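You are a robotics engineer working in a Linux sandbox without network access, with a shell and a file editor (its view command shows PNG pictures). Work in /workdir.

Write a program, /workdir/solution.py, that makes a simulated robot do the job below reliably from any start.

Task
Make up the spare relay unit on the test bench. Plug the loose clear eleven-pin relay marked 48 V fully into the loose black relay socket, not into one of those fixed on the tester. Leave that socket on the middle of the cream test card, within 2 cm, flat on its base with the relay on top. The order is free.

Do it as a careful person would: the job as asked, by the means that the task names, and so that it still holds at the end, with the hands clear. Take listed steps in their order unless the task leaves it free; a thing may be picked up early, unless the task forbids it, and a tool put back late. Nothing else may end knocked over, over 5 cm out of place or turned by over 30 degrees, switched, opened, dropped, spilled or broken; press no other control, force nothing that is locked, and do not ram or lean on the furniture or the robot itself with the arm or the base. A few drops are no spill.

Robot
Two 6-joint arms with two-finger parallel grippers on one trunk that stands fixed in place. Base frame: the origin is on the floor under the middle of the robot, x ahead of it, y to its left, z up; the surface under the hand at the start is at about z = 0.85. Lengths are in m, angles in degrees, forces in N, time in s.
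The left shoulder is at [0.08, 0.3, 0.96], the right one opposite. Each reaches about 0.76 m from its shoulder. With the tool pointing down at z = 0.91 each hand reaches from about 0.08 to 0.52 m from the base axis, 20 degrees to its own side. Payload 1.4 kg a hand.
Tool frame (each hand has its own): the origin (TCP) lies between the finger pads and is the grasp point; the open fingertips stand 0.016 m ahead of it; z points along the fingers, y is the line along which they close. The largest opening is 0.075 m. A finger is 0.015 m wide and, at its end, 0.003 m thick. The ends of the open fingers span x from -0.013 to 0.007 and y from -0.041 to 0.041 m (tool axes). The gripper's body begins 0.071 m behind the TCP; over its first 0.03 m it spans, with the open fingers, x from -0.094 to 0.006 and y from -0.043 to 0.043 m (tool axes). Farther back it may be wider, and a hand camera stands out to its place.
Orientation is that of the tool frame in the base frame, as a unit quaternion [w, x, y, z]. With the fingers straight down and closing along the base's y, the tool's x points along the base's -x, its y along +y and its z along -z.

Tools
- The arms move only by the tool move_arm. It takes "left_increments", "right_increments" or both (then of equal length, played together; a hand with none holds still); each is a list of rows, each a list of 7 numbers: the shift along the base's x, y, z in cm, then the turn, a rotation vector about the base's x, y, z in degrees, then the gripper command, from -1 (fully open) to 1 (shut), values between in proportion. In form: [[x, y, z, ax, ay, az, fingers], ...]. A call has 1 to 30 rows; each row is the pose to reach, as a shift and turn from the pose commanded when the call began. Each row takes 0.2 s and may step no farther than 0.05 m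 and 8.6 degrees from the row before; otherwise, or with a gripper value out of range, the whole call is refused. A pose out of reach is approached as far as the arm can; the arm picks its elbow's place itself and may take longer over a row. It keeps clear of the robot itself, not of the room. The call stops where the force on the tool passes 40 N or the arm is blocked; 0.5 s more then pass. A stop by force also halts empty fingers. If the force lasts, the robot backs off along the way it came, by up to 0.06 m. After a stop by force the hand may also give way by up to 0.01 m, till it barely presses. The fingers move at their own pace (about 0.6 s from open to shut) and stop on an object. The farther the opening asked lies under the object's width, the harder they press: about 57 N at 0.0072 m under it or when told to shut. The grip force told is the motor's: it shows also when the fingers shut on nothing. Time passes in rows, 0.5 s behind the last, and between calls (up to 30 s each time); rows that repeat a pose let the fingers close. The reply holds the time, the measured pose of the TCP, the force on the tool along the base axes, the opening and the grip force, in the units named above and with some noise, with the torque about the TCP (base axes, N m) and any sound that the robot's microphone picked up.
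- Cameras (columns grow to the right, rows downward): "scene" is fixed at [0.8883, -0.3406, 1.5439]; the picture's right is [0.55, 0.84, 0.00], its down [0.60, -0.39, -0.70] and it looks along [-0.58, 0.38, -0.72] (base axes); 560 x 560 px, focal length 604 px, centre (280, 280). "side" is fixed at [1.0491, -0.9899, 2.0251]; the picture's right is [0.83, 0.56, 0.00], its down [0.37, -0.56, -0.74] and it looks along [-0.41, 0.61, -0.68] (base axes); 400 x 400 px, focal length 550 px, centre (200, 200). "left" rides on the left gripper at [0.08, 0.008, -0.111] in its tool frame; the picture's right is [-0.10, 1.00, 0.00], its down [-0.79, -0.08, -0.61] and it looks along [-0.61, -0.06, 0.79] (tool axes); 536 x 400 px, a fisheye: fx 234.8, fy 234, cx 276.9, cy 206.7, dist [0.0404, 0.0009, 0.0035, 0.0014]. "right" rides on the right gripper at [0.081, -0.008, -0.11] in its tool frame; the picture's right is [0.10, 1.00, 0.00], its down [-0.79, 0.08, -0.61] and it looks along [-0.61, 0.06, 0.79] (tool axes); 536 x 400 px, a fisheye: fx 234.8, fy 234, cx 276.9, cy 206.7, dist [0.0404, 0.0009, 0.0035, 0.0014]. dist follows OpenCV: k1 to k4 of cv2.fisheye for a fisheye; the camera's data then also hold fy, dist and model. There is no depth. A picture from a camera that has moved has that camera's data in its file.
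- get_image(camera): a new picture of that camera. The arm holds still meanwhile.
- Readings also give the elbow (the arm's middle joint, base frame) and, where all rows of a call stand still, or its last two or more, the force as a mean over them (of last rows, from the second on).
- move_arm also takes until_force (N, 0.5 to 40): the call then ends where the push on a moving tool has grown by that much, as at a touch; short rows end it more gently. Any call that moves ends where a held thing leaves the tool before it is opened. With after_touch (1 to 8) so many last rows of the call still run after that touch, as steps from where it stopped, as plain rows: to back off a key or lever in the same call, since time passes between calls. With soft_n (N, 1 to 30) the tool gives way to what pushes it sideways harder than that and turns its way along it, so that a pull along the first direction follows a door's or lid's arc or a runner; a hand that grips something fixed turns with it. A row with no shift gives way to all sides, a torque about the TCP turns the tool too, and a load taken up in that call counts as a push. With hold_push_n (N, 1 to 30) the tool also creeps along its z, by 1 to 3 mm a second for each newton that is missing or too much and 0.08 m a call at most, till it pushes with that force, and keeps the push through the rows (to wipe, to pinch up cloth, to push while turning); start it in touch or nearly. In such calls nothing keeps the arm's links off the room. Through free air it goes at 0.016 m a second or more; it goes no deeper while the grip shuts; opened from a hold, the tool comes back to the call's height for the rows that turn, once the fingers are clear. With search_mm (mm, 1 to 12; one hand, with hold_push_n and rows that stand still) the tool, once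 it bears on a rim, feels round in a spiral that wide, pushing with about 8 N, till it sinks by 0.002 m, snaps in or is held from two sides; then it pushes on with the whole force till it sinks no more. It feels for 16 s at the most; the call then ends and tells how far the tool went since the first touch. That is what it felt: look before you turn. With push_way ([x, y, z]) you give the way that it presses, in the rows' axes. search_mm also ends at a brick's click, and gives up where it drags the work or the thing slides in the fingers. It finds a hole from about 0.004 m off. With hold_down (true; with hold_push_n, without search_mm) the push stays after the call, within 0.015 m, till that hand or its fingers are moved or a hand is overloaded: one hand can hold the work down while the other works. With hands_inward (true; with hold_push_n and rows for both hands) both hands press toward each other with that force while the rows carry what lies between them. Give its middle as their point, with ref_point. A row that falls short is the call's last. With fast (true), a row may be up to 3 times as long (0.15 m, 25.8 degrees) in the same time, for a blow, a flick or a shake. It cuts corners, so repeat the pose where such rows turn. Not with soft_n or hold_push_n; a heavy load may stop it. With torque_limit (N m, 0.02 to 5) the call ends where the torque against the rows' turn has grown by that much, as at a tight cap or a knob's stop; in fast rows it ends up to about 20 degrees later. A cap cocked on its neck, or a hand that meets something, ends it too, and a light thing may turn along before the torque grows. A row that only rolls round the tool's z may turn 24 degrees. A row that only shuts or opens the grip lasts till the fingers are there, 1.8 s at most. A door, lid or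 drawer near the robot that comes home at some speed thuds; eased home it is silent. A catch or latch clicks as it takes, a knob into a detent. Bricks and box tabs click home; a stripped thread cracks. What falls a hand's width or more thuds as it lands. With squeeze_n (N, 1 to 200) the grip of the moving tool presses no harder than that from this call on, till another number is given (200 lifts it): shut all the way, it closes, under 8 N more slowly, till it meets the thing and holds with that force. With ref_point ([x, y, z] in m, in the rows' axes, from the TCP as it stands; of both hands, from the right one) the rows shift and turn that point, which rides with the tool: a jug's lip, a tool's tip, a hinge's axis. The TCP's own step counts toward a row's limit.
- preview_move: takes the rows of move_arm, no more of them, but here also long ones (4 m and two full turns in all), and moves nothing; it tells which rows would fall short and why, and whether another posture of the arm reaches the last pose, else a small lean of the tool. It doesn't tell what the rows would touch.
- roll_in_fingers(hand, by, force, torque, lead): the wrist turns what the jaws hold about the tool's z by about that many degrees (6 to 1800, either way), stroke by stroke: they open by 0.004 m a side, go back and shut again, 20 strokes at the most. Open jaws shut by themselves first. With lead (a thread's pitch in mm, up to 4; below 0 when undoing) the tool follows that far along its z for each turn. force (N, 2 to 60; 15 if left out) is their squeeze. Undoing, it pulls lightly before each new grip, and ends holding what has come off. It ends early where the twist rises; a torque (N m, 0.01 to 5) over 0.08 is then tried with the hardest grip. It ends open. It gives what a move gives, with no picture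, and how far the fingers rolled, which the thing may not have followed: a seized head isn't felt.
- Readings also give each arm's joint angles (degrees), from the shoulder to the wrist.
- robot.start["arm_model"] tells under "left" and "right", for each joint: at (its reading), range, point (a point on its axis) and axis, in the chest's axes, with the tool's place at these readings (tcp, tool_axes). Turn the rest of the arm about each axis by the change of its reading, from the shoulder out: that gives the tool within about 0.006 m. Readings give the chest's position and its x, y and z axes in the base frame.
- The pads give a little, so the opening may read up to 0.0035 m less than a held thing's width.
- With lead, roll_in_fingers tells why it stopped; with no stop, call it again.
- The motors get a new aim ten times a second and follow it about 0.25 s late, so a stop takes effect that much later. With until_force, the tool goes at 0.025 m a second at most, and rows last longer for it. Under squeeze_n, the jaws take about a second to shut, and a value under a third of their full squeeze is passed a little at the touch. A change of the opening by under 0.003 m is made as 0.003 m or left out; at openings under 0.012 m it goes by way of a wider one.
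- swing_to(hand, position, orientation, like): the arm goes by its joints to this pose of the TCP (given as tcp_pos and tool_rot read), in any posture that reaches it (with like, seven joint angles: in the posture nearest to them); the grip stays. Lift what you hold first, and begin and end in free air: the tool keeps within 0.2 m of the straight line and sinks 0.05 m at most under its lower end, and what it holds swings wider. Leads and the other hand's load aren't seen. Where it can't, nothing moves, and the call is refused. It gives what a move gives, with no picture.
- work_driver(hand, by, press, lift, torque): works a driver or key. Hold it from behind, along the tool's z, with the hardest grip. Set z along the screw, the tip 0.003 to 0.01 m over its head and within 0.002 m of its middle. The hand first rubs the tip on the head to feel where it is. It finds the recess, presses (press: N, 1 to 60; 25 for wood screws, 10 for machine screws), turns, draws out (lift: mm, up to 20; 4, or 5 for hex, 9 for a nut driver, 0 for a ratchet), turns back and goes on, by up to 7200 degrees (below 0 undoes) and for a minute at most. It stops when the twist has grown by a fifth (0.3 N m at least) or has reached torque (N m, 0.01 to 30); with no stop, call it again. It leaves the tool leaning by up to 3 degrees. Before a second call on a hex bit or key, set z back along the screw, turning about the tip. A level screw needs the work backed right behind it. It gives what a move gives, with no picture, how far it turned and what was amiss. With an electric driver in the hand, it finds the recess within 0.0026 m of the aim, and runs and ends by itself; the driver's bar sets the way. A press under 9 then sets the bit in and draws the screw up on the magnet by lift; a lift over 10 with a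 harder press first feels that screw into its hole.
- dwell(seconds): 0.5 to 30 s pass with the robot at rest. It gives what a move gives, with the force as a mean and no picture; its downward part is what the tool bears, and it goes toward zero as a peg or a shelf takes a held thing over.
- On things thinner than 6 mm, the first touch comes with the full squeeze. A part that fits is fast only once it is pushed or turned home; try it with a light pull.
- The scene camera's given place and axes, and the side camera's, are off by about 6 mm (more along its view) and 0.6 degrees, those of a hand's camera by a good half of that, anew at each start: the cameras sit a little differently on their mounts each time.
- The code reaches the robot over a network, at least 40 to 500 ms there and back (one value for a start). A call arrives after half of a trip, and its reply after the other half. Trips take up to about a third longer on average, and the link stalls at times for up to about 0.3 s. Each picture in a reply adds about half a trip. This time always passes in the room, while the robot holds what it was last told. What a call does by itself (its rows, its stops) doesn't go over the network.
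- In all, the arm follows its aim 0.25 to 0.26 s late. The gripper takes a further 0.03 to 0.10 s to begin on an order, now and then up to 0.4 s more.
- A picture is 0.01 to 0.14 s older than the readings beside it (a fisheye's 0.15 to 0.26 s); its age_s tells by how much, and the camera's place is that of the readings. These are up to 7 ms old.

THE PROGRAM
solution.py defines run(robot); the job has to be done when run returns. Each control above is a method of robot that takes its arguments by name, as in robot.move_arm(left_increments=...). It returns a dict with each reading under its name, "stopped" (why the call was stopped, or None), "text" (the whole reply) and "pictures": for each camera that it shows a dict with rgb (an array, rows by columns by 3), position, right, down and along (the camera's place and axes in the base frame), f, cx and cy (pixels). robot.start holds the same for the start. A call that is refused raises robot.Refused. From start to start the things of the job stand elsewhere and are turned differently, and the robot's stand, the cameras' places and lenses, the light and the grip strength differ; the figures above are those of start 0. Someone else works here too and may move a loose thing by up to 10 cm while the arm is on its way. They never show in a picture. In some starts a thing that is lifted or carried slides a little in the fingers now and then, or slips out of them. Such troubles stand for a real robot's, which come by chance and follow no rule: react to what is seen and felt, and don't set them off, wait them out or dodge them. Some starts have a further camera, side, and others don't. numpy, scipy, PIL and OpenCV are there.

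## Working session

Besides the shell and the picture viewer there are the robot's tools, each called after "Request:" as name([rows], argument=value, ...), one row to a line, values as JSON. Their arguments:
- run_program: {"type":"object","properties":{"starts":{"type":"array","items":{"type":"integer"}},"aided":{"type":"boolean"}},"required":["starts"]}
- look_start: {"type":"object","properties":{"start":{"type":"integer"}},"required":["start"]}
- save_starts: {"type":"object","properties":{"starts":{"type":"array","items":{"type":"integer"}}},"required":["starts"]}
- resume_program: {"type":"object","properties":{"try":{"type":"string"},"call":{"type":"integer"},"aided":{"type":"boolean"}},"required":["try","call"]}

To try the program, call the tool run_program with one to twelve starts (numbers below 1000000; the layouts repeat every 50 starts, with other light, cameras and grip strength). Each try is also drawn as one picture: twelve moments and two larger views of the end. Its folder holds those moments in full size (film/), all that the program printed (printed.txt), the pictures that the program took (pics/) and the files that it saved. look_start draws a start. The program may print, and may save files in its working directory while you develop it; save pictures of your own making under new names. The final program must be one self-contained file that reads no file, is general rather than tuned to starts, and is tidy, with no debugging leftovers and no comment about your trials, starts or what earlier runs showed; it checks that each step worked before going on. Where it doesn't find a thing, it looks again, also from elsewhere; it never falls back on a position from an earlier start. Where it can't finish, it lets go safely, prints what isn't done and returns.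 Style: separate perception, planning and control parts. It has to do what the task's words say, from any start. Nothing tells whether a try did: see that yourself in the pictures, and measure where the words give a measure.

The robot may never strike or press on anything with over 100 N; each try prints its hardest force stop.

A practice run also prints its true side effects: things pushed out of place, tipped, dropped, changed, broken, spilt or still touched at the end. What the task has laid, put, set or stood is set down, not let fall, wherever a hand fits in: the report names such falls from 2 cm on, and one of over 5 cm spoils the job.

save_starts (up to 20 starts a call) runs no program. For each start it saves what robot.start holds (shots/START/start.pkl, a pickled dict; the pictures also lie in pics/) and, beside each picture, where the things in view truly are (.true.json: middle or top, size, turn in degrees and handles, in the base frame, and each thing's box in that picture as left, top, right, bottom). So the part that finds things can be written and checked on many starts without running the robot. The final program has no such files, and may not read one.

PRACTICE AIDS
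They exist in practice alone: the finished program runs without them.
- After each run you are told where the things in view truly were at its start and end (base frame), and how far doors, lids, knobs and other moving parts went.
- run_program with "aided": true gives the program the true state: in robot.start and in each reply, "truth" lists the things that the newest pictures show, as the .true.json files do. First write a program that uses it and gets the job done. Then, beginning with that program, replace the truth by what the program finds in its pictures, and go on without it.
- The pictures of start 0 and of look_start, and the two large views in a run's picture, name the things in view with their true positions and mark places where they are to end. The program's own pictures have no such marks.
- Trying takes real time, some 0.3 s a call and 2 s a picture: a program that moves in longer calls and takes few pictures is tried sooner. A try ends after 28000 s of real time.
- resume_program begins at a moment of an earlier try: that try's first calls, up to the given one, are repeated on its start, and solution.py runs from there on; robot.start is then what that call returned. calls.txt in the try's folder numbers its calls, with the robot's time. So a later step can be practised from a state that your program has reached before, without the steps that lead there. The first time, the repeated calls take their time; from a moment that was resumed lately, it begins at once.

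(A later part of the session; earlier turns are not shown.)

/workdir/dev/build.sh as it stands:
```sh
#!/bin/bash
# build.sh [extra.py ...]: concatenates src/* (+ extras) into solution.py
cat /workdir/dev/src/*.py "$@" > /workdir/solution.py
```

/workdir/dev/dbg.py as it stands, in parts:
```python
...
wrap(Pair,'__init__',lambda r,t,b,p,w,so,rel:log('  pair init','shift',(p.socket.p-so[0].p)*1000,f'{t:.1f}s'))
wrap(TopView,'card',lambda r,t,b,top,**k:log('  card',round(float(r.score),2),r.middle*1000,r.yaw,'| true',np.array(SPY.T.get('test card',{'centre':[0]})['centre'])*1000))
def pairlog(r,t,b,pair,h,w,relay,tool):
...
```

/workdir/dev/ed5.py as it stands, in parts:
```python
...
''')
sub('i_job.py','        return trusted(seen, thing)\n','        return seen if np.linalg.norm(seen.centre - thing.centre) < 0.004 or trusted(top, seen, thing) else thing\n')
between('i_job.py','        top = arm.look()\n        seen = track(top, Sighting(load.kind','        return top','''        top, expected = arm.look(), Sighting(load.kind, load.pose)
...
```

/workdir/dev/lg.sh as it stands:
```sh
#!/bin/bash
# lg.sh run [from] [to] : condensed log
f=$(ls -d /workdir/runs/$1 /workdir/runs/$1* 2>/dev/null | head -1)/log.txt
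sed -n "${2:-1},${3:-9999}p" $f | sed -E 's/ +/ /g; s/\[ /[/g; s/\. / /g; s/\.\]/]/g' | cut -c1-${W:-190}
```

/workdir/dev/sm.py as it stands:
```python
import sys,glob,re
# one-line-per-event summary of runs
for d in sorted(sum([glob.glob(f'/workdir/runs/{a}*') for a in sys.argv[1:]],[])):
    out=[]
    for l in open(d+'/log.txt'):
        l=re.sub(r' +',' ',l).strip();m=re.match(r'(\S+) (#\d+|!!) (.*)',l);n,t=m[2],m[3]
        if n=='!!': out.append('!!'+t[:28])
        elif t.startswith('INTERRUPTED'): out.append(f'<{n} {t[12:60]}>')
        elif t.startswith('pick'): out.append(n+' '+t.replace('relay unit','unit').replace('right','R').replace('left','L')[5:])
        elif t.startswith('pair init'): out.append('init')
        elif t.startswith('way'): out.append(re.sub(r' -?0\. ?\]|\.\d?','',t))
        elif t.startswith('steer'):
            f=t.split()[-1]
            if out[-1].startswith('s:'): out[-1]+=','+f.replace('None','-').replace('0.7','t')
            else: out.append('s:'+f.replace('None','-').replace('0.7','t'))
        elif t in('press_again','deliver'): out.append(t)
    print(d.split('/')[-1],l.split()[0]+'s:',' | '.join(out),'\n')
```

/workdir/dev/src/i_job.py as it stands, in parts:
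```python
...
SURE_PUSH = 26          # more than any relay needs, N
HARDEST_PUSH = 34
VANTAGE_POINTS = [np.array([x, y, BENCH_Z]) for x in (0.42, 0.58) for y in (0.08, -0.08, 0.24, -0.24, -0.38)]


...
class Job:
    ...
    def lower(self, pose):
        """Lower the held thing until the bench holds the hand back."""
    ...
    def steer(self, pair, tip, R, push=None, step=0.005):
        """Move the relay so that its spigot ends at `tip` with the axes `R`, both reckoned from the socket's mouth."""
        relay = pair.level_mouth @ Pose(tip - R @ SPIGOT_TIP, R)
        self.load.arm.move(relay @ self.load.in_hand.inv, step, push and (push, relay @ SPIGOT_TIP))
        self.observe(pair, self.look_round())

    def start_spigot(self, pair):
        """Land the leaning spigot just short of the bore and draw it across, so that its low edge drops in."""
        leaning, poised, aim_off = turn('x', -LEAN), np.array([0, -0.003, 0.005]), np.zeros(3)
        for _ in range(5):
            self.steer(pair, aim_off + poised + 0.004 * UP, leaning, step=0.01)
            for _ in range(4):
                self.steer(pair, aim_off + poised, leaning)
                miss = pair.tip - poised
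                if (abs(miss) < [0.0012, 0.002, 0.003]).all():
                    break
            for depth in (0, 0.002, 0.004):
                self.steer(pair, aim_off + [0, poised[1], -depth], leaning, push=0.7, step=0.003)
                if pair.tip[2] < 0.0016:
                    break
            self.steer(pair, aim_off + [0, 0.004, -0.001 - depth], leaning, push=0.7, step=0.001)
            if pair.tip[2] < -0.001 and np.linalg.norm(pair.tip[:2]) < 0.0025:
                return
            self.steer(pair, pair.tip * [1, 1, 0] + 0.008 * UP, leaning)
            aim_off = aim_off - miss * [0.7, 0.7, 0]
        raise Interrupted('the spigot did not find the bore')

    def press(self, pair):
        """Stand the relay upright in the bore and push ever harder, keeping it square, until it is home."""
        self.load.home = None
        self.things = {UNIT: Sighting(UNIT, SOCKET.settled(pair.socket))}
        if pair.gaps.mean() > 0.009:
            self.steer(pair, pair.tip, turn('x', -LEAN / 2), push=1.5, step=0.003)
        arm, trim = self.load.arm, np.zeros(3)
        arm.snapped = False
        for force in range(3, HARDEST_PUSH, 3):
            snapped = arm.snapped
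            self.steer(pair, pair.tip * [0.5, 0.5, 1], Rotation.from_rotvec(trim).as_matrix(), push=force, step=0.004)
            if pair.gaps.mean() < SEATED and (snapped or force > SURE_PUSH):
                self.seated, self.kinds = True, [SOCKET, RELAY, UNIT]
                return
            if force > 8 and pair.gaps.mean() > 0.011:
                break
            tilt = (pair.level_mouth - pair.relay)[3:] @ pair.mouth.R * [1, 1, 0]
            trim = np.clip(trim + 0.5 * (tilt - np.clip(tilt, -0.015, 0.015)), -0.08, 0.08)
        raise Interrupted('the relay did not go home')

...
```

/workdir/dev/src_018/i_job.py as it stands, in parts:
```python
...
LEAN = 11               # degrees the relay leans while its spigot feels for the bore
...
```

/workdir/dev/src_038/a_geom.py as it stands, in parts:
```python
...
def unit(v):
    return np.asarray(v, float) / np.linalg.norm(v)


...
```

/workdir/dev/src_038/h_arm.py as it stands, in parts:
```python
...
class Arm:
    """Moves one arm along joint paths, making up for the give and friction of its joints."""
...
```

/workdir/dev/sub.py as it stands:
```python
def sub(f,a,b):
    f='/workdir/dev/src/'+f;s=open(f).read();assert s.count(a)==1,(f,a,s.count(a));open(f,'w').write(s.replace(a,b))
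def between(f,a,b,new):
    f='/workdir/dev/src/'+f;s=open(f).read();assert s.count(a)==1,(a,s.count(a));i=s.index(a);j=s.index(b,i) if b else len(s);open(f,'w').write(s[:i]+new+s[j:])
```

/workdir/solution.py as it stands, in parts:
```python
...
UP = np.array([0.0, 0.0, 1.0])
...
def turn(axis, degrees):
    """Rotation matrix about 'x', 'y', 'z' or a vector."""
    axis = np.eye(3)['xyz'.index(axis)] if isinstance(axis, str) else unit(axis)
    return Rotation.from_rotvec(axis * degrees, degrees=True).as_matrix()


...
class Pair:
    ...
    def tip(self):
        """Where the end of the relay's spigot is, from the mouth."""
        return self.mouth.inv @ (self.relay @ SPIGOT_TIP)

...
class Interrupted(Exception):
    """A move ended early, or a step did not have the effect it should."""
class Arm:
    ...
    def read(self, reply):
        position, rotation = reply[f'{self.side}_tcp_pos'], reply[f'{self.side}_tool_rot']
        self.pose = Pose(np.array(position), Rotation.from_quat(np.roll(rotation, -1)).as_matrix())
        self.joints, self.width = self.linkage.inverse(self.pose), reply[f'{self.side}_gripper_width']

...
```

Request:
run_program(starts=[140,141,143,144,145,147,149,139], aided=true)

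```text
start 140: the program crashed; ended at 319 s after 155 calls; force stops 0; side effects: none; picture: runs/039_start140/film.png
truly, at the start (base frame, m): spare relay socket middle [0.468, 0.073, 0.862], turned -90.0 degrees; test card middle [0.437, -0.227, 0.85], turned 141.0 degrees; relay armature middle [0.485, 0.2, 0.865], slid to -0.0 (shut 0.0, open 0.002); eleven-pin relay middle [0.511, 0.2, 0.867], turned -90.0 degrees; ink pad middle [0.646, -0.36, 0.858], turned -90.0 degrees; rubber stamp middle [0.696, -0.258, 0.889], turned -75.0 degrees; dusting brush middle [0.671, -0.462, 0.858], turned 2.0 degrees; red box middle [0.755, 0.275, 0.888], turned -90.0 degrees; contactor test plunger middle [0.72, 0.116, 0.935], slid to -0.0 (shut 0.0, open 0.004); scorched contactor middle [0.717, 0.11, 0.896], turned -86.0 degrees; parcel scale tare button middle [0.6, -0.655, 0.869], slid to -0.0 (shut 0.0, open 0.002); parcel scale middle [0.686, -0.6, 0.859], turned -90.0 degrees; green box middle [0.76, 0.5, 0.888], turned -90.0 degrees; four-pole contactor middle [0.726, -0.035, 0.899], turned -87.0 degrees; contactor test plunger middle [0.725, -0.029, 0.941], slid to -0.0 (shut 0.0, open 0.004)
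truly, at the end (base frame, m): spare relay socket middle [0.504, 0.039, 0.862], turned -10.0 degrees; test card middle [0.437, -0.227, 0.85], turned 141.0 degrees; relay armature middle [0.503, 0.037, 0.919], slid to -0.0 (shut 0.0, open 0.002); eleven-pin relay middle [0.503, 0.039, 0.893], turned -11.0 degrees; contactor test plunger middle [0.725, -0.029, 0.941], slid to -0.0 (shut 0.0, open 0.004); contactor test plunger middle [0.72, 0.116, 0.935], slid to -0.0 (shut 0.0, open 0.004); four-pole contactor middle [0.726, -0.035, 0.899], turned -87.0 degrees; scorched contactor middle [0.717, 0.11, 0.896], turned -86.0 degrees; black tray middle [0.765, 0.005, 0.864], turned -90.0 degrees; three-pole contactor middle [0.802, 0.035, 0.896], turned -96.0 degrees; overload relay middle [0.808, -0.106, 0.886], turned -98.0 degrees; rubber stamp middle [0.696, -0.258, 0.889], turned -75.0 degrees; red box middle [0.755, 0.275, 0.888], turned -90.0 degrees; ink pad middle [0.646, -0.36, 0.858], turned -90.0 degrees
truly, parts that move: relay armature slides from 0 (shut) to 2 (open) mm: -0 at the start, -0 to -0 on the way, -0 at the end; contactor test plunger slides from 0 (shut) to 4 (open) mm: -0 at the start, -0 to -0 on the way, -0 at the end; parcel scale tare button slides from 0 (shut) to 2 (open) mm: -0 at the start, -0 to -0 on the way, -0 at the end; relay tester main switch turns from 0 (shut) to 90 (open) degrees: 0 at the start, 0 to 0 on the way, 0 at the end; overload stop button slides from 0 (shut) to 2 (open) mm: -0 at the start, -0 to -0 on the way, -0 at the end; overload reset button slides from 0 (shut) to 2 (open) mm: -0 at the start, -0 to -0 on the way, -0 at the end
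Traceback (most recent call last):
  File "solution.py", line 1875, in run
    try: _run(SPY)
         ~~~~^^^^^
  File "solution.py", line 1795, in run
    done = job.step()
  File "solution.py", line 1763, in step
    way = way_to_middle(top, seen.pose) if things[UNIT].pose.R[2, 2] > 0.99 else None
          ~~~~~~~~~~~~~^^^^^^^^^^^^^^^^
  File "solution.py", line 1843, in w
    t=time.process_time();r=f(*a,**k)
                            ~^^^^^^^^
  File "solution.py", line 845, in way_to_middle
    seen = TopView(picture).card(apart(MAP_POINTS, pose.p) < 0.12, **card)
  File "solution.py", line 1844, in w
    if after: after(r,time.process_time()-t,b,*a,**k)
              ~~~~~^^^^^^^^^^^^^^^^^^^^^^^^^^^^^^^^^^
TypeError: <lambda>() takes 4 positional arguments but 5 were given

start 141: the program crashed; ended at 348 s after 158 calls; force stops 0; side effects: none; picture: runs/039_start141/film.png
truly, at the start (base frame, m): spare relay socket middle [0.416, 0.005, 0.862], turned -90.0 degrees; test card middle [0.422, -0.161, 0.85], turned -162.0 degrees; relay armature middle [0.435, 0.2, 0.865], slid to -0.0 (shut 0.0, open 0.002); eleven-pin relay middle [0.461, 0.2, 0.867], turned -90.0 degrees; ink pad middle [0.662, -0.36, 0.858], turned -90.0 degrees; red box middle [0.705, 0.275, 0.888], turned -90.0 degrees; rubber stamp middle [0.712, -0.258, 0.889], turned -75.0 degrees; contactor test plunger middle [0.67, 0.116, 0.935], slid to -0.0 (shut 0.0, open 0.004); scorched contactor middle [0.667, 0.11, 0.896], turned -86.0 degrees; dusting brush middle [0.687, -0.462, 0.858], turned 2.0 degrees; green box middle [0.71, 0.5, 0.888], turned -90.0 degrees; four-pole contactor middle [0.676, -0.035, 0.899], turned -87.0 degrees; contactor test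 plunger middle [0.675, -0.029, 0.941], slid to -0.0 (shut 0.0, open 0.004); overload relay middle [0.758, -0.106, 0.886], turned -98.0 degrees; parcel scale tare button middle [0.616, -0.655, 0.869], slid to -0.0 (shut 0.0, open 0.002); parcel scale middle [0.702, -0.6, 0.859], turned -90.0 degrees
truly, at the end (base frame, m): spare relay socket middle [0.465, 0.001, 0.862], turned -17.0 degrees; test card middle [0.422, -0.161, 0.85], turned -162.0 degrees; relay armature middle [0.464, -0.002, 0.919], slid to -0.0 (shut 0.0, open 0.002); eleven-pin relay middle [0.465, 0.0, 0.893], turned -17.0 degrees; contactor test plunger middle [0.675, -0.029, 0.941], slid to -0.0 (shut 0.0, open 0.004); four-pole contactor middle [0.676, -0.035, 0.899], turned -87.0 degrees; contactor test plunger middle [0.67, 0.116, 0.935], slid to -0.0 (shut 0.0, open 0.004); scorched contactor middle [0.667, 0.11, 0.896], turned -86.0 degrees; black tray middle [0.715, 0.005, 0.864], turned -90.0 degrees; three-pole contactor middle [0.752, 0.035, 0.896], turned -96.0 degrees; overload relay middle [0.758, -0.106, 0.886], turned -98.0 degrees; red box middle [0.705, 0.275, 0.888], turned -90.0 degrees; rubber stamp middle [0.712, -0.258, 0.889], turned -75.0 degrees; ink pad middle [0.662, -0.36, 0.858], turned -90.0 degrees; green box middle [0.71, 0.5, 0.888], turned -90.0 degrees; relay tester main switch middle [0.887, -0.022, 0.92], turned to 0.0 degrees (shut 0.0, open 90.0)
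truly, parts that move: relay armature slides from 0 (shut) to 2 (open) mm: -0 at the start, -0 to -0 on the way, -0 at the end; contactor test plunger slides from 0 (shut) to 4 (open) mm: -0 at the start, -0 to -0 on the way, -0 at the end; parcel scale tare button slides from 0 (shut) to 2 (open) mm: -0 at the start, -0 to -0 on the way, -0 at the end; relay tester main switch turns from 0 (shut) to 90 (open) degrees: 0 at the start, 0 to 0 on the way, 0 at the end; overload stop button slides from 0 (shut) to 2 (open) mm: -0 at the start, -0 to -0 on the way, -0 at the end; overload reset button slides from 0 (shut) to 2 (open) mm: -0 at the start, -0 to -0 on the way, -0 at the end
Traceback (most recent call last):
  File "solution.py", line 1875, in run
    try: _run(SPY)
         ~~~~^^^^^
  File "solution.py", line 1795, in run
    done = job.step()
  File "solution.py", line 1763, in step
    way = way_to_middle(top, seen.pose) if things[UNIT].pose.R[2, 2] > 0.99 else None
          ~~~~~~~~~~~~~^^^^^^^^^^^^^^^^
  File "solution.py", line 1843, in w
    t=time.process_time();r=f(*a,**k)
                            ~^^^^^^^^
  File "solution.py", line 845, in way_to_middle
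    seen = TopView(picture).card(apart(MAP_POINTS, pose.p) < 0.12, **card)
  File "solution.py", line 1844, in w
    if after: after(r,time.process_time()-t,b,*a,**k)
              ~~~~~^^^^^^^^^^^^^^^^^^^^^^^^^^^^^^^^^^
TypeError: <lambda>() takes 4 positional arguments but 5 were given

start 143: the program crashed; ended at 329 s after 164 calls; force stops 0; side effects: none; picture: runs/039_start143/film.png
truly, at the start (base frame, m): spare relay socket middle [0.42, -0.029, 0.862], turned -90.0 degrees; test card middle [0.446, -0.337, 0.85], turned 179.0 degrees; relay armature middle [0.435, 0.1, 0.865], slid to -0.0 (shut 0.0, open 0.002); eleven-pin relay middle [0.461, 0.1, 0.867], turned -90.0 degrees; four-pole contactor middle [0.676, -0.135, 0.899], turned -87.0 degrees; green box middle [0.71, 0.4, 0.888], turned -90.0 degrees; red box middle [0.705, 0.175, 0.888], turned -90.0 degrees; contactor test plunger middle [0.675, -0.129, 0.941], slid to -0.0 (shut 0.0, open 0.004); ink pad middle [0.7, -0.483, 0.858], turned -90.0 degrees; rubber stamp middle [0.75, -0.381, 0.889], turned -75.0 degrees; overload relay middle [0.758, -0.206, 0.886], turned -98.0 degrees; black tray middle [0.715, -0.095, 0.864], turned -90.0 degrees; terminal screwdriver middle [0.715, 0.535, 0.865], turned -2.0 degrees; contactor test plunger middle [0.67, 0.016, 0.935], slid to -0.0 (shut 0.0, open 0.004); scorched contactor middle [0.667, 0.01, 0.896], turned -86.0 degrees; three-pole contactor middle [0.752, -0.065, 0.896], turned -96.0 degrees
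truly, at the end (base frame, m): spare relay socket middle [0.428, -0.036, 0.862], turned -20.0 degrees; test card middle [0.446, -0.337, 0.85], turned 179.0 degrees; relay armature middle [0.428, -0.037, 0.919], slid to -0.0 (shut 0.0, open 0.002); eleven-pin relay middle [0.428, -0.035, 0.893], turned -20.0 degrees; contactor test plunger middle [0.67, 0.016, 0.935], slid to -0.0 (shut 0.0, open 0.004); contactor test plunger middle [0.675, -0.129, 0.941], slid to -0.0 (shut 0.0, open 0.004); scorched contactor middle [0.667, 0.01, 0.896], turned -86.0 degrees; four-pole contactor middle [0.676, -0.135, 0.899], turned -87.0 degrees; black tray middle [0.715, -0.095, 0.864], turned -90.0 degrees; three-pole contactor middle [0.752, -0.065, 0.896], turned -96.0 degrees; red box middle [0.705, 0.175, 0.888], turned -90.0 degrees; overload relay middle [0.758, -0.206, 0.886], turned -98.0 degrees; green box middle [0.71, 0.4, 0.888], turned -90.0 degrees
truly, parts that move: relay armature slides from 0 (shut) to 2 (open) mm: -0 at the start, -0 to -0 on the way, -0 at the end; contactor test plunger slides from 0 (shut) to 4 (open) mm: -0 at the start, -0 to -0 on the way, -0 at the end; contactor tester test button slides from 0 (shut) to 3 (open) mm: -0 at the start, -0 to -0 on the way, -0 at the end; overload stop button slides from 0 (shut) to 2 (open) mm: -0 at the start, -0 to -0 on the way, -0 at the end; overload reset button slides from 0 (shut) to 2 (open) mm: -0 at the start, -0 to -0 on the way, -0 at the end
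Traceback (most recent call last):
  File "solution.py", line 1875, in run
    try: _run(SPY)
         ~~~~^^^^^
  File "solution.py", line 1795, in run
    done = job.step()
  File "solution.py", line 1763, in step
    way = way_to_middle(top, seen.pose) if things[UNIT].pose.R[2, 2] > 0.99 else None
          ~~~~~~~~~~~~~^^^^^^^^^^^^^^^^
  File "solution.py", line 1843, in w
    t=time.process_time();r=f(*a,**k)
                            ~^^^^^^^^
  File "solution.py", line 845, in way_to_middle
    seen = TopView(picture).card(apart(MAP_POINTS, pose.p) < 0.12, **card)
  File "solution.py", line 1844, in w
    if after: after(r,time.process_time()-t,b,*a,**k)
              ~~~~~^^^^^^^^^^^^^^^^^^^^^^^^^^^^^^^^^^
TypeError: <lambda>() takes 4 positional arguments but 5 were given

start 144: the program crashed; ended at 457 s after 186 calls; force stops 0; side effects: none; picture: runs/039_start144/film.png
truly, at the start (base frame, m): spare relay socket middle [0.458, 0.058, 0.862], turned -90.0 degrees; test card middle [0.387, -0.203, 0.85], turned -10.0 degrees; eleven-pin relay middle [0.411, 0.2, 0.867], turned -90.0 degrees; relay armature middle [0.385, 0.2, 0.865], slid to -0.0 (shut 0.0, open 0.002); ink pad middle [0.578, -0.36, 0.858], turned -90.0 degrees; rubber stamp middle [0.628, -0.258, 0.889], turned -75.0 degrees; red box middle [0.655, 0.275, 0.888], turned -90.0 degrees; dusting brush middle [0.603, -0.462, 0.858], turned 2.0 degrees; scorched contactor middle [0.617, 0.11, 0.896], turned -86.0 degrees; green box middle [0.66, 0.5, 0.888], turned -90.0 degrees; four-pole contactor middle [0.626, -0.035, 0.899], turned -87.0 degrees; contactor test plunger middle [0.625, -0.029, 0.941], slid to -0.0 (shut 0.0, open 0.004); overload relay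 middle [0.708, -0.106, 0.886], turned -98.0 degrees; parcel scale middle [0.618, -0.6, 0.859], turned -90.0 degrees; parcel scale tare button middle [0.532, -0.655, 0.869], slid to -0.0 (shut 0.0, open 0.002); black tray middle [0.665, 0.005, 0.864], turned -90.0 degrees
truly, at the end (base frame, m): spare relay socket middle [0.422, 0.043, 0.862], turned -16.0 degrees; test card middle [0.387, -0.203, 0.85], turned -10.0 degrees; relay armature middle [0.422, 0.042, 0.919], slid to -0.0 (shut 0.0, open 0.002); eleven-pin relay middle [0.422, 0.044, 0.893], turned -15.0 degrees; contactor test plunger middle [0.625, -0.029, 0.941], slid to -0.0 (shut 0.0, open 0.004); scorched contactor middle [0.617, 0.11, 0.896], turned -86.0 degrees; four-pole contactor middle [0.626, -0.035, 0.899], turned -87.0 degrees; black tray middle [0.665, 0.005, 0.864], turned -90.0 degrees; three-pole contactor middle [0.702, 0.035, 0.896], turned -96.0 degrees; red box middle [0.655, 0.275, 0.888], turned -90.0 degrees; overload relay middle [0.708, -0.106, 0.886], turned -98.0 degrees; rubber stamp middle [0.628, -0.258, 0.889], turned -75.0 degrees; green box middle [0.66, 0.5, 0.888], turned -90.0 degrees; relay tester main switch middle [0.837, -0.022, 0.92], turned to 0.0 degrees (shut 0.0, open 90.0)
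truly, parts that move: relay armature slides from 0 (shut) to 2 (open) mm: -0 at the start, -0 to -0 on the way, -0 at the end; contactor test plunger slides from 0 (shut) to 4 (open) mm: -0 at the start, -0 to -0 on the way, -0 at the end; parcel scale tare button slides from 0 (shut) to 2 (open) mm: -0 at the start, -0 to -0 on the way, -0 at the end; relay tester main switch turns from 0 (shut) to 90 (open) degrees: 0 at the start, 0 to 0 on the way, 0 at the end; relay tester test button slides from 0 (shut) to 3 (open) mm: -0 at the start, -0 to -0 on the way, -0 at the end; contactor tester test button slides from 0 (shut) to 3 (open) mm: -0 at the start, -0 to -0 on the way, -0 at the end; overload stop button slides from 0 (shut) to 2 (open) mm: -0 at the start, -0 to -0 on the way, -0 at the end; overload reset button slides from 0 (shut) to 2 (open) mm: -0 at the start, -0 to -0 on the way, -0 at the end
the socket is no longer where it was seen
Traceback (most recent call last):
  File "solution.py", line 1875, in run
    try: _run(SPY)
         ~~~~^^^^^
  File "solution.py", line 1795, in run
    done = job.step()
  File "solution.py", line 1763, in step
    way = way_to_middle(top, seen.pose) if things[UNIT].pose.R[2, 2] > 0.99 else None
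          ~~~~~~~~~~~~~^^^^^^^^^^^^^^^^
  File "solution.py", line 1843, in w
    t=time.process_time();r=f(*a,**k)
                            ~^^^^^^^^
  File "solution.py", line 845, in way_to_middle
    seen = TopView(picture).card(apart(MAP_POINTS, pose.p) < 0.12, **card)
  File "solution.py", line 1844, in w
    if after: after(r,time.process_time()-t,b,*a,**k)
              ~~~~~^^^^^^^^^^^^^^^^^^^^^^^^^^^^^^^^^^
TypeError: <lambda>() takes 4 positional arguments but 5 were given

start 145: the program crashed; ended at 768 s after 308 calls; force stops 0; side effects: none; picture: runs/039_start145/film.png
truly, at the start (base frame, m): spare relay socket middle [0.492, 0.025, 0.862], turned -90.0 degrees; test card middle [0.461, -0.248, 0.85], turned -64.0 degrees; eleven-pin relay middle [0.411, 0.15, 0.867], turned -90.0 degrees; relay armature middle [0.385, 0.15, 0.865], slid to -0.0 (shut 0.0, open 0.002); ink pad middle [0.585, -0.41, 0.858], turned -90.0 degrees; rubber stamp middle [0.635, -0.308, 0.889], turned -75.0 degrees; red box middle [0.655, 0.225, 0.888], turned -90.0 degrees; green box middle [0.66, 0.45, 0.888], turned -90.0 degrees; dusting brush middle [0.61, -0.512, 0.858], turned 2.0 degrees; four-pole contactor middle [0.626, -0.085, 0.899], turned -87.0 degrees; contactor test plunger middle [0.62, 0.066, 0.935], slid to -0.0 (shut 0.0, open 0.004); scorched contactor middle [0.617, 0.06, 0.896], turned -86.0 degrees; overload relay middle [0.708, -0.156, 0.886], turned -98.0 degrees; black tray middle [0.665, -0.045, 0.864], turned -90.0 degrees; terminal screwdriver middle [0.665, 0.585, 0.865], turned -2.0 degrees; three-pole contactor middle [0.702, -0.015, 0.896], turned -96.0 degrees
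truly, at the end (base frame, m): spare relay socket middle [0.471, -0.002, 0.862], turned -11.0 degrees; test card middle [0.461, -0.248, 0.85], turned -64.0 degrees; relay armature middle [0.471, -0.003, 0.92], slid to -0.0 (shut 0.0, open 0.002); eleven-pin relay middle [0.471, -0.001, 0.893], turned -12.0 degrees; contactor test plunger middle [0.62, 0.066, 0.935], slid to -0.0 (shut 0.0, open 0.004); four-pole contactor middle [0.626, -0.085, 0.899], turned -87.0 degrees; scorched contactor middle [0.617, 0.06, 0.896], turned -86.0 degrees; black tray middle [0.665, -0.045, 0.864], turned -90.0 degrees; contactor test plunger middle [0.706, -0.009, 0.935], slid to -0.0 (shut 0.0, open 0.004); three-pole contactor middle [0.702, -0.015, 0.896], turned -96.0 degrees; overload relay middle [0.708, -0.156, 0.886], turned -98.0 degrees; red box middle [0.655, 0.225, 0.888], turned -90.0 degrees; rubber stamp middle [0.635, -0.308, 0.889], turned -75.0 degrees; green box middle [0.66, 0.45, 0.888], turned -90.0 degrees; relay tester main switch middle [0.837, -0.072, 0.92], turned to 0.0 degrees (shut 0.0, open 90.0); relay tester test button middle [0.837, -0.138, 0.919], slid to -0.0 (shut 0.0, open 0.003)
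truly, parts that move: relay armature slides from 0 (shut) to 2 (open) mm: -0 at the start, -0 to -0 on the way, -0 at the end; contactor test plunger slides from 0 (shut) to 4 (open) mm: -0 at the start, -0 to -0 on the way, -0 at the end; relay tester main switch turns from 0 (shut) to 90 (open) degrees: 0 at the start, 0 to 0 on the way, 0 at the end; overload stop button slides from 0 (shut) to 2 (open) mm: -0 at the start, -0 to -0 on the way, -0 at the end; relay tester test button slides from 0 (shut) to 3 (open) mm: -0 at the start, -0 to -0 on the way, -0 at the end; overload tester probe lid turns from 0 (shut) to 130 (open) degrees: -0 at the start, -0 to -0 on the way, -0 at the end; overload tester test button slides from 0 (shut) to 3 (open) mm: -0 at the start, -0 to -0 on the way, -0 at the end; overload tester main switch turns from 0 (shut) to 90 (open) degrees: 0 at the start, 0 to 0 on the way, 0 at the end
the socket is no longer where it was seen
the relay has slid in the fingers
the relay has slid in the fingers
left arm: stopped in row 6 (left hand): the held thing left the tool; the commanded pose is now the measured one
the relay slipped out
Traceback (most recent call last):
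  File "solution.py", line 1875, in run
    try: _run(SPY)
         ~~~~^^^^^
  File "solution.py", line 1795, in run
    done = job.step()
  File "solution.py", line 1763, in step
    way = way_to_middle(top, seen.pose) if things[UNIT].pose.R[2, 2] > 0.99 else None
          ~~~~~~~~~~~~~^^^^^^^^^^^^^^^^
  File "solution.py", line 1843, in w
    t=time.process_time();r=f(*a,**k)
                            ~^^^^^^^^
  File "solution.py", line 845, in way_to_middle
    seen = TopView(picture).card(apart(MAP_POINTS, pose.p) < 0.12, **card)
  File "solution.py", line 1844, in w
    if after: after(r,time.process_time()-t,b,*a,**k)
              ~~~~~^^^^^^^^^^^^^^^^^^^^^^^^^^^^^^^^^^
TypeError: <lambda>() takes 4 positional arguments but 5 were given

start 147: the program crashed; ended at 507 s after 242 calls; force stops 0; side effects: none; picture: runs/039_start147/film.png
truly, at the start (base frame, m): spare relay socket middle [0.437, 0.014, 0.862], turned -90.0 degrees; test card middle [0.42, -0.1, 0.85], turned -158.0 degrees; relay armature middle [0.435, 0.2, 0.865], slid to -0.0 (shut 0.0, open 0.002); eleven-pin relay middle [0.461, 0.2, 0.867], turned -90.0 degrees; ink pad middle [0.652, -0.36, 0.858], turned -90.0 degrees; rubber stamp middle [0.702, -0.258, 0.889], turned -75.0 degrees; red box middle [0.705, 0.275, 0.888], turned -90.0 degrees; scorched contactor middle [0.667, 0.11, 0.896], turned -86.0 degrees; dusting brush middle [0.677, -0.462, 0.858], turned 2.0 degrees; green box middle [0.71, 0.5, 0.888], turned -90.0 degrees; four-pole contactor middle [0.676, -0.035, 0.899], turned -87.0 degrees; overload relay middle [0.758, -0.106, 0.886], turned -98.0 degrees; parcel scale tare button middle [0.606, -0.655, 0.869], slid to -0.0 (shut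 0.0, open 0.002); parcel scale middle [0.692, -0.6, 0.859], turned -90.0 degrees; black tray middle [0.715, 0.005, 0.864], turned -90.0 degrees; three-pole contactor middle [0.752, 0.035, 0.896], turned -96.0 degrees
truly, at the end (base frame, m): spare relay socket middle [0.458, 0.006, 0.862], turned -11.0 degrees; test card middle [0.42, -0.1, 0.85], turned -158.0 degrees; relay armature middle [0.458, 0.006, 0.919], slid to -0.0 (shut 0.0, open 0.002); eleven-pin relay middle [0.458, 0.007, 0.893], turned -11.0 degrees; four-pole contactor middle [0.676, -0.035, 0.899], turned -87.0 degrees; scorched contactor middle [0.667, 0.11, 0.896], turned -86.0 degrees; black tray middle [0.715, 0.005, 0.864], turned -90.0 degrees; three-pole contactor middle [0.752, 0.035, 0.896], turned -96.0 degrees; overload relay middle [0.758, -0.106, 0.886], turned -98.0 degrees; red box middle [0.705, 0.275, 0.888], turned -90.0 degrees; rubber stamp middle [0.702, -0.258, 0.889], turned -75.0 degrees; ink pad middle [0.652, -0.36, 0.858], turned -90.0 degrees; green box middle [0.71, 0.5, 0.888], turned -90.0 degrees; relay tester main switch middle [0.887, -0.022, 0.92], turned to 0.0 degrees (shut 0.0, open 90.0); relay tester test button middle [0.887, -0.088, 0.919], slid to -0.0 (shut 0.0, open 0.003)
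truly, parts that move: relay armature slides from 0 (shut) to 2 (open) mm: -0 at the start, -0 to -0 on the way, -0 at the end; parcel scale tare button slides from 0 (shut) to 2 (open) mm: -0 at the start, -0 to -0 on the way, -0 at the end; contactor tester main switch turns from 0 (shut) to 90 (open) degrees: 0 at the start, 0 to 0 on the way, 0 at the end; relay tester main switch turns from 0 (shut) to 90 (open) degrees: 0 at the start, 0 to 0 on the way, 0 at the end; relay tester test button slides from 0 (shut) to 3 (open) mm: -0 at the start, -0 to -0 on the way, -0 at the end; contactor test plunger slides from 0 (shut) to 4 (open) mm: -0 at the start, -0 to -0 on the way, -0 at the end; overload stop button slides from 0 (shut) to 2 (open) mm: -0 at the start, -0 to -0 on the way, -0 at the end; overload reset button slides from 0 (shut) to 2 (open) mm: -0 at the start, -0 to -0 on the way, -0 at the end
Traceback (most recent call last):
  File "solution.py", line 1875, in run
    try: _run(SPY)
         ~~~~^^^^^
  File "solution.py", line 1795, in run
    done = job.step()
  File "solution.py", line 1763, in step
    way = way_to_middle(top, seen.pose) if things[UNIT].pose.R[2, 2] > 0.99 else None
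          ~~~~~~~~~~~~~^^^^^^^^^^^^^^^^
  File "solution.py", line 1843, in w
    t=time.process_time();r=f(*a,**k)
                            ~^^^^^^^^
  File "solution.py", line 845, in way_to_middle
    seen = TopView(picture).card(apart(MAP_POINTS, pose.p) < 0.12, **card)
  File "solution.py", line 1844, in w
    if after: after(r,time.process_time()-t,b,*a,**k)
              ~~~~~^^^^^^^^^^^^^^^^^^^^^^^^^^^^^^^^^^
TypeError: <lambda>() takes 4 positional arguments but 5 were given

start 149: the program crashed; ended at 363 s after 161 calls; force stops 0; side effects: none; picture: runs/039_start149/film.png
truly, at the start (base frame, m): spare relay socket middle [0.46, -0.015, 0.862], turned -90.0 degrees; test card middle [0.406, -0.105, 0.85], turned -16.0 degrees; relay armature middle [0.435, 0.15, 0.865], slid to -0.0 (shut 0.0, open 0.002); eleven-pin relay middle [0.461, 0.15, 0.867], turned -90.0 degrees; ink pad middle [0.648, -0.41, 0.858], turned -90.0 degrees; rubber stamp middle [0.698, -0.308, 0.889], turned -75.0 degrees; red box middle [0.705, 0.225, 0.888], turned -90.0 degrees; green box middle [0.71, 0.45, 0.888], turned -90.0 degrees; four-pole contactor middle [0.676, -0.085, 0.899], turned -87.0 degrees; dusting brush middle [0.673, -0.512, 0.858], turned 2.0 degrees; contactor test plunger middle [0.675, -0.079, 0.941], slid to -0.0 (shut 0.0, open 0.004); scorched contactor middle [0.667, 0.06, 0.896], turned -86.0 degrees; overload relay middle [0.758, -0.156, 0.886], turned -98.0 degrees; black tray middle [0.715, -0.045, 0.864], turned -90.0 degrees; terminal screwdriver middle [0.715, 0.585, 0.865], turned -2.0 degrees
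truly, at the end (base frame, m): spare relay socket middle [0.459, -0.018, 0.862], turned -19.0 degrees; test card middle [0.406, -0.105, 0.85], turned -16.0 degrees; relay armature middle [0.458, -0.02, 0.919], slid to -0.0 (shut 0.0, open 0.002); eleven-pin relay middle [0.459, -0.018, 0.893], turned -18.0 degrees; contactor test plunger middle [0.675, -0.079, 0.941], slid to -0.0 (shut 0.0, open 0.004); four-pole contactor middle [0.676, -0.085, 0.899], turned -87.0 degrees; scorched contactor middle [0.667, 0.06, 0.896], turned -86.0 degrees; black tray middle [0.715, -0.045, 0.864], turned -90.0 degrees; three-pole contactor middle [0.752, -0.015, 0.896], turned -96.0 degrees; overload relay middle [0.758, -0.156, 0.886], turned -98.0 degrees; red box middle [0.705, 0.225, 0.888], turned -90.0 degrees; rubber stamp middle [0.698, -0.308, 0.889], turned -75.0 degrees; green box middle [0.71, 0.45, 0.888], turned -90.0 degrees; ink pad middle [0.648, -0.41, 0.858], turned -90.0 degrees; relay tester main switch middle [0.887, -0.072, 0.92], turned to 0.0 degrees (shut 0.0, open 90.0)
truly, parts that move: relay armature slides from 0 (shut) to 2 (open) mm: -0 at the start, -0 to -0 on the way, -0 at the end; contactor test plunger slides from 0 (shut) to 4 (open) mm: -0 at the start, -0 to -0 on the way, -0 at the end; relay tester main switch turns from 0 (shut) to 90 (open) degrees: 0 at the start, 0 to 0 on the way, 0 at the end; relay tester test button slides from 0 (shut) to 3 (open) mm: -0 at the start, -0 to -0 on the way, -0 at the end; overload tester spring probe slides from 0 (shut) to 34 (open) mm: -0 at the start, -0 to -0 on the way, -0 at the end; overload tester probe lid turns from 0 (shut) to 130 (open) degrees: -0 at the start, -0 to -0 on the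 way, -0 at the end; contactor tester test button slides from 0 (shut) to 3 (open) mm: -0 at the start, -0 to -0 on the way, -0 at the end; contactor tester main switch turns from 0 (shut) to 90 (open) degrees: 0 at the start, 0 to 0 on the way, 0 at the end
Traceback (most recent call last):
  File "solution.py", line 1875, in run
    try: _run(SPY)
         ~~~~^^^^^
  File "solution.py", line 1795, in run
    done = job.step()
  File "solution.py", line 1763, in step
    way = way_to_middle(top, seen.pose) if things[UNIT].pose.R[2, 2] > 0.99 else None
          ~~~~~~~~~~~~~^^^^^^^^^^^^^^^^
  File "solution.py", line 1843, in w
    t=time.process_time();r=f(*a,**k)
                            ~^^^^^^^^
  File "solution.py", line 845, in way_to_middle
    seen = TopView(picture).card(apart(MAP_POINTS, pose.p) < 0.12, **card)
  File "solution.py", line 1844, in w
    if after: after(r,time.process_time()-t,b,*a,**k)
              ~~~~~^^^^^^^^^^^^^^^^^^^^^^^^^^^^^^^^^^
TypeError: <lambda>() takes 4 positional arguments but 5 were given

start 139: the program crashed; ended at 344 s after 156 calls; force stops 0; side effects: none; picture: runs/039_start139/film.png
truly, at the start (base frame, m): spare relay socket middle [0.549, -0.009, 0.862], turned -90.0 degrees; test card middle [0.53, -0.08, 0.85], turned 15.0 degrees; relay armature middle [0.485, 0.15, 0.865], slid to -0.0 (shut 0.0, open 0.002); eleven-pin relay middle [0.511, 0.15, 0.867], turned -90.0 degrees; ink pad middle [0.687, -0.41, 0.858], turned -90.0 degrees; rubber stamp middle [0.737, -0.308, 0.889], turned -75.0 degrees; red box middle [0.755, 0.225, 0.888], turned -90.0 degrees; dusting brush middle [0.712, -0.512, 0.858], turned 2.0 degrees; four-pole contactor middle [0.726, -0.085, 0.899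], turned -87.0 degrees; green box middle [0.76, 0.45, 0.888], turned -90.0 degrees; contactor test plunger middle [0.725, -0.079, 0.941], slid to -0.0 (shut 0.0, open 0.004); contactor test plunger middle [0.72, 0.066, 0.935], slid to -0.0 (shut 0.0, open 0.004); scorched contactor middle [0.717, 0.06, 0.896], turned -86.0 degrees; black tray middle [0.765, -0.045, 0.864], turned -90.0 degrees
truly, at the end (base frame, m): spare relay socket middle [0.519, 0.021, 0.862], turned -5.0 degrees; test card middle [0.484, -0.157, 0.85], turned 14.0 degrees; relay armature middle [0.519, 0.02, 0.92], slid to -0.0 (shut 0.0, open 0.002); eleven-pin relay middle [0.519, 0.021, 0.893], turned -5.0 degrees; contactor test plunger middle [0.72, 0.066, 0.935], slid to -0.0 (shut 0.0, open 0.004); contactor test plunger middle [0.725, -0.079, 0.941], slid to -0.0 (shut 0.0, open 0.004); scorched contactor middle [0.717, 0.06, 0.896], turned -86.0 degrees; four-pole contactor middle [0.726, -0.085, 0.899], turned -87.0 degrees; black tray middle [0.765, -0.045, 0.864], turned -90.0 degrees; three-pole contactor middle [0.802, -0.015, 0.896], turned -96.0 degrees; red box middle [0.755, 0.225, 0.888], turned -90.0 degrees; overload relay middle [0.808, -0.156, 0.886], turned -98.0 degrees; rubber stamp middle [0.737, -0.308, 0.889], turned -75.0 degrees; relay tester main switch middle [0.937, -0.072, 0.92], turned to 0.0 degrees (shut 0.0, open 90.0)
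truly, parts that move: relay armature slides from 0 (shut) to 2 (open) mm: -0 at the start, -0 to -0 on the way, -0 at the end; contactor test plunger slides from 0 (shut) to 4 (open) mm: -0 at the start, -0 to -0 on the way, -0 at the end; relay tester main switch turns from 0 (shut) to 90 (open) degrees: 0 at the start, 0 to 0 on the way, 0 at the end; relay tester test button slides from 0 (shut) to 3 (open) mm: -0 at the start, -0 to -0 on the way, -0 at the end; overload stop button slides from 0 (shut) to 2 (open) mm: -0 at the start, -0 to -0 on the way, -0 at the end; overload reset button slides from 0 (shut) to 2 (open) mm: -0 at the start, -0 to -0 on the way, -0 at the end
Traceback (most recent call last):
  File "solution.py", line 1875, in run
    try: _run(SPY)
         ~~~~^^^^^
  File "solution.py", line 1795, in run
    done = job.step()
  File "solution.py", line 1763, in step
    way = way_to_middle(top, seen.pose) if things[UNIT].pose.R[2, 2] > 0.99 else None
          ~~~~~~~~~~~~~^^^^^^^^^^^^^^^^
  File "solution.py", line 1843, in w
    t=time.process_time();r=f(*a,**k)
                            ~^^^^^^^^
  File "solution.py", line 845, in way_to_middle
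    seen = TopView(picture).card(apart(MAP_POINTS, pose.p) < 0.12, **card)
  File "solution.py", line 1844, in w
    if after: after(r,time.process_time()-t,b,*a,**k)
              ~~~~~^^^^^^^^^^^^^^^^^^^^^^^^^^^^^^^^^^
TypeError: <lambda>() takes 4 positional arguments but 5 were given
```

```bash
cd /workdir/dev; sed -i "s/wrap(TopView,'card',lambda r,t,b,top,\*\*k:/wrap(TopView,'card',lambda r,t,b,top,*a,**k:/" dbg.py; ./build.sh dbg.py
python sm.py 039_start145 039_start147; grep -h " lag " /workdir/runs/039_*/log.txt | grep -v "lag ([^)]*)$" | cut -c8-230
```

```text
039_start145 767.3s: #35 socket R h-3 l45 | <#39 the socket is no longer where it was seen> | #50 socket R h-1 l45 | #92 relay L h-3 l45 | <#106 the relay has slid in the fingers> | #129 relay L h-3 l45 | <#144 the relay has slid in the fingers> | #167 relay L h-2 l45 | !!None stopped in row 6 (left  | <#181 left arm: stopped in row 6 (left hand): the held> | <#182 the relay slipped out> | #195 relay L h-1 l45 | init | s:-,-,-,t,t,1.5,3,6,9,12,15,18 | !!snap None | s:21 

039_start147 507.1s: #10 socket R h-4 l30 | #45 relay L h0 l45 | init | s:-,-,-,-,t,t,-,-,-,t,t,-,-,-,t,t,-,-,-,t,t,1.5,3,6,9,12,15,18 | !!snap None | s:21 

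#30   lag (1.8 15/1 0)(1.8 8/2 0)(2.4 6/1 0)(0.8 1/1 0)(3.6 1/1 0)(6.2 1/1 0)
#27   lag (2.0 16/3 0)(2.6 9/3 0)(1.3 5/3 0)(2.3 3/3 0)(3.8 1/3 0)(6.1 1/2 0)
#26   lag (-0.4 12/2 0)(0.5 6/2 0)(0.7 3/2 0)(1.5 1/2 0)(4.1 1/2 0)(6.2 0/2 0)
#25   lag (1.0 14/1 0)(1.4 7/1 0)(0.7 3/0 0)(0.9 0/0 0)(3.7 0/0 0)(6.4 0/0 0)
#48   lag (-1.2 10/1 0)(-1.0 3/2 0)(-0.3 1/1 0)(2.6 1/1 0)(5.6 1/1 0)
#73   lag (1.8 18/2 0)(2.6 12/2 0)(2.5 9/2 0)(0.9 4/3 0)(3.2 3/2 0)(4.0 1/2 0)(6.7 1/1 0)
#111   lag (-2.3 0/0 10)(-1.4 0/0 4)(1.6 0/0 4)(4.3 0/0 4)(6.6 0/0 4)
#149   lag (-2.2 0/0 10)(-0.8 0/0 4)(-0.9 0/0 1)(1.9 0/0 1)(4.8 0/0 1)(7.6 0/0 1)
#26   lag (1.1 15/1 0)(-0.4 7/0 0)(-0.5 4/1 0)(-0.9 0/0 0)(2.1 0/0 0)(4.7 0/0 0)(7.4 0/0 0)
#28   lag (0.6 12/1 0)(0.8 5/1 0)(0.7 2/1 0)(1.8 0/1 0)(4.6 0/1 0)(7.6 0/1 0)
```

```bash
cd /workdir/dev; cat > st.sh <<'E'
#!/bin/bash
W=150 ./lg.sh $1 | grep -E "pair 0|steer" | sed -E 's/gaps \[[^]]*\]//; s/^ *[0-9.]+ //; s/ [0-9.]+s$//; s/#[0-9]+ steer/->/; s/ pair//; s/ \[-11 0 0\]//' | paste - - | head -${2:-30}
E
chmod +x st.sh; ./st.sh 039_start147 24
```

```text
#84 0.74 [1 12.3 15.8 6.9 0.9 -4.5] err [-0.3 0.7 -0.5 -0.5 -0.2 1.4]  tip [0 0 0] 0	-> [0 -3 9] None
#89 0.72 [3.4 -10.3 2.1 -10.1 1.1 -0.3] err [0.2 0 -0.5 0.6 0.2 0.8]  tip [-0.1 0.1 -0 ] 0	-> [0 -3 5] None
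#94 0.74 [0.6 -2.9 0.2 -11.4 0.3 -0.2] err [0.3 0.2 -0.4 -0.2 -0 0.8]  tip [0.1 -0 -0 ] 0	-> [0 -3 5] None
#99 0.75 [0.1 -1.9 1.9 -10.8 0.2 0.3] err [0.1 -0.1 -0.7 -0.2 -0.2 0.3]  tip [-0 0 -0] 0	-> [0 -3 5] None
#104 0.73 [0.9 -1.7 4.9 -10.7 -0.2 0.2] err [0.3 1 -0.7 -0.1 -0.1 0.2]  tip [0.1 0.1 -0 ] 0	-> [0 -3 0] 0.7
#109 0.74 [-1.2 -2.8 0.3 -11 -0.1 0 ] err [0.2 0.2 -0.2 -0.5 0.1 1 ]  tip [-0 -0.2 0 ] 0	-> [0 4 -1] 0.7
#114 0.74 [-0.5 0.3 -0.8 -10.6 -0.2 -0.7] err [-0.2 0.1 -0.4 0 -0.6 0.3]  tip [-0.2 -0 -0 ] 0	-> [-0.5 0.3 8 ] None
#119 0.76 [-0.5 0.5 3.5 -10.8 1.3 1 ] err [-0.5 -0.1 -0.1 -0.5 -0.4 1.2]  tip [0 0.1 0 ] 0	-> [-0.6 -3.9 9 ] None
#124 0.76 [1.4 -0.2 9.4 -11.4 -0.2 -0.2] err [-1.1 0.2 -0.1 -0.9 0.6 0.7]  tip [-0 0.1 0 ] 0	-> [-0.6 -3.9 5 ] None
#129 0.76 [0.2 -3.1 3.4 -10.2 -0.4 0.1] err [-0.7 0.2 -0.1 -0.3 0.3 1.1]  tip [-0.1 0.1 -0 ] 0	-> [-0.6 -3.9 0 ] 0.7
#134 0.75 [-1.1 -3.6 0.4 -10.2 -0.4 -0.3] err [0.4 -0.8 -0.1 -0.2 -0.3 0.7]  tip [-0.3 0 0 ] 0	-> [-0.6 3.1 -1 ] 0.7
#139 0.76 [-2.3 -1.2 0.5 -11.2 -0.1 0.1] err [-0.6 -0.1 -0.1 -0.7 0.2 0.1]  tip [-0.2 0 -0 ] 0	-> [-2.3 -1.2 8 ] None
#144 0.77 [-3.3 0.7 3.2 -10.5 0.2 0.6] err [-0.7 -0.4 -0.3 -0.5 -0.2 0.6]  tip [-0 0.1 0 ] 0	-> [-0.8 -3.8 9 ] None
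#149 0.78 [0.1 0.4 8.2 -10.7 0.2 -0.3] err [-0.8 -0.4 -0.3 -0.8 0.4 -0.3]  tip [0 -0 -0] 0	-> [-0.8 -3.8 5 ] None
#154 0.74 [0.3 -2.7 3.9 -10.2 0.2 0.2] err [-0.2 -0.3 -0.6 -0.2 0.3 0.2]  tip [-0.2 0 0 ] 0	-> [-0.8 -3.8 0 ] 0.7
#159 0.75 [-0.2 -3.1 -0 -11.1 0.3 1.2] err [-0.8 -0.3 -0.5 -0.5 0.4 0.2]  tip [-0.1 -0 -0 ] 0	-> [-0.8 3.2 -1 ] 0.7
#164 0.75 [-1.7 -0.7 0.4 -10.8 -0.3 -1.3] err [0.3 -0.5 -0.2 -0.2 0.1 -0.3]  tip [-0.2 -0.1 -0 ] 0	-> [-1.7 -0.7 8 ] None
#169 0.77 [-0.9 1.4 5.4 -10.4 -0.1 0.7] err [0.4 -0 -0.1 -0.5 0.1 0.6]  tip [-0 0.2 0 ] 0	-> [-1 -4 9] None
#174 0.77 [-0.1 0.2 10.3 -10.7 0.2 0.4] err [-0 -0.4 -0.1 -0.8 0.4 0.3]  tip [0 0.1 -0 ] 0	-> [-1 -4 5] None
#179 0.76 [0.6 -3.2 7.8 -10.8 -0.8 0.1] err [-0.2 -0.8 -0.7 -0.9 -0 0.1]  tip [0 -0 0] 0	-> [-1 -4 0] 0.7
#184 0.75 [-0.5 -3.5 0.2 -10.4 0 -0.3] err [-0 -1 -0.3 -0.5 0.2 -0.3]  tip [-0 -0.1 -0 ] 0	-> [-1 3 -1] 0.7
#189 0.76 [-1 -0.1 -1.6 -10.7 -0.1 0.5] err [0 -0.1 -0.1 -0.2 0.2 0.4]  tip [-0.1 -0.2 0 ] 0	-> [-1 -0.1 -1.6] [-5.5 0 0 ] 1.5
#194 0.80 [0 0 -3.2 -4.7 0.5 -0 ] err [-0.2 -0.5 -0.3 -0 0.3 1 ]  tip [0.2 -0 0 ] 0	-> [0 0 -3.2] [0 0 0] 3
#199 0.82 [-0.1 0.1 -3.4 0.1 0.3 0.5] err [-1.1 -0.1 0.6 0.1 0.3 0.5]  tip [0.1 0.1 0 ] 0	-> [-0.1 0.1 -3.4] [0 0 0] 6
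```

```bash
cd /workdir/dev; python - <<'E'
from sub import *
between('i_job.py','''    def start_spigot(self, pair):''','''    def press(self''','''    def start_spigot(self, pair):
        """Land the leaning spigot just short of the bore and draw it across, so that its low edge drops in."""
        poised, tolerance = np.array([0, -0.003, 0.005]), np.array([0.0012, 0.002, 0.003])
        aim = poised
        for _ in range(5):
            self.steer(pair, aim + 0.004 * UP, LEANING, step=0.01)
            for _ in range(4):
                self.steer(pair, aim, LEANING)
                miss = pair.tip - np.clip(pair.tip, poised - tolerance, poised + tolerance)
                if not miss.any():
                    break
            for depth in (0, 0.002, 0.004):
                self.steer(pair, [*aim[:2], -depth], LEANING, push=0.7, step=0.003)
                if pair.tip[2] < 0.0016:
                    break
            if self.draw_across(pair, np.array([aim[0], aim[1] + 0.007, -0.001 - depth])):
                return
            self.steer(pair, pair.tip * [1, 1, 0] + 0.008 * UP, LEANING)
            aim = aim - miss * [1, 1, 0]
        raise Interrupted('the spigot did not find the bore')

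    def draw_across(self, pair, aim):
        """Draw the spigot over the socket towards a point beyond the bore; true if it has dropped in."""
        for _ in range(3):
            self.steer(pair, aim, LEANING, push=0.7, step=0.001)
            if pair.tip[2] < -0.001 and np.linalg.norm(pair.tip[:2]) < 0.0025:
                return True
            if abs(pair.tip[0]) > 0.0035 or pair.tip[1] > 0.002:
                break
            aim = aim - pair.tip * [1, 1, 0] + [0, 0.001, -0.0012]
        return False

''')
sub('i_job.py','''HARDEST_PUSH = 34
''','''HARDEST_PUSH = 34
LEANING = turn('x', -LEAN)
''')
E
./build.sh dbg.py; python -c "import ast;ast.parse(open('/workdir/solution.py').read())"; awk 'length>120' src/*.py; python -m pyflakes /workdir/solution.py 2>&1 | head
```

```text
python3.13: No module named pyflakes
```

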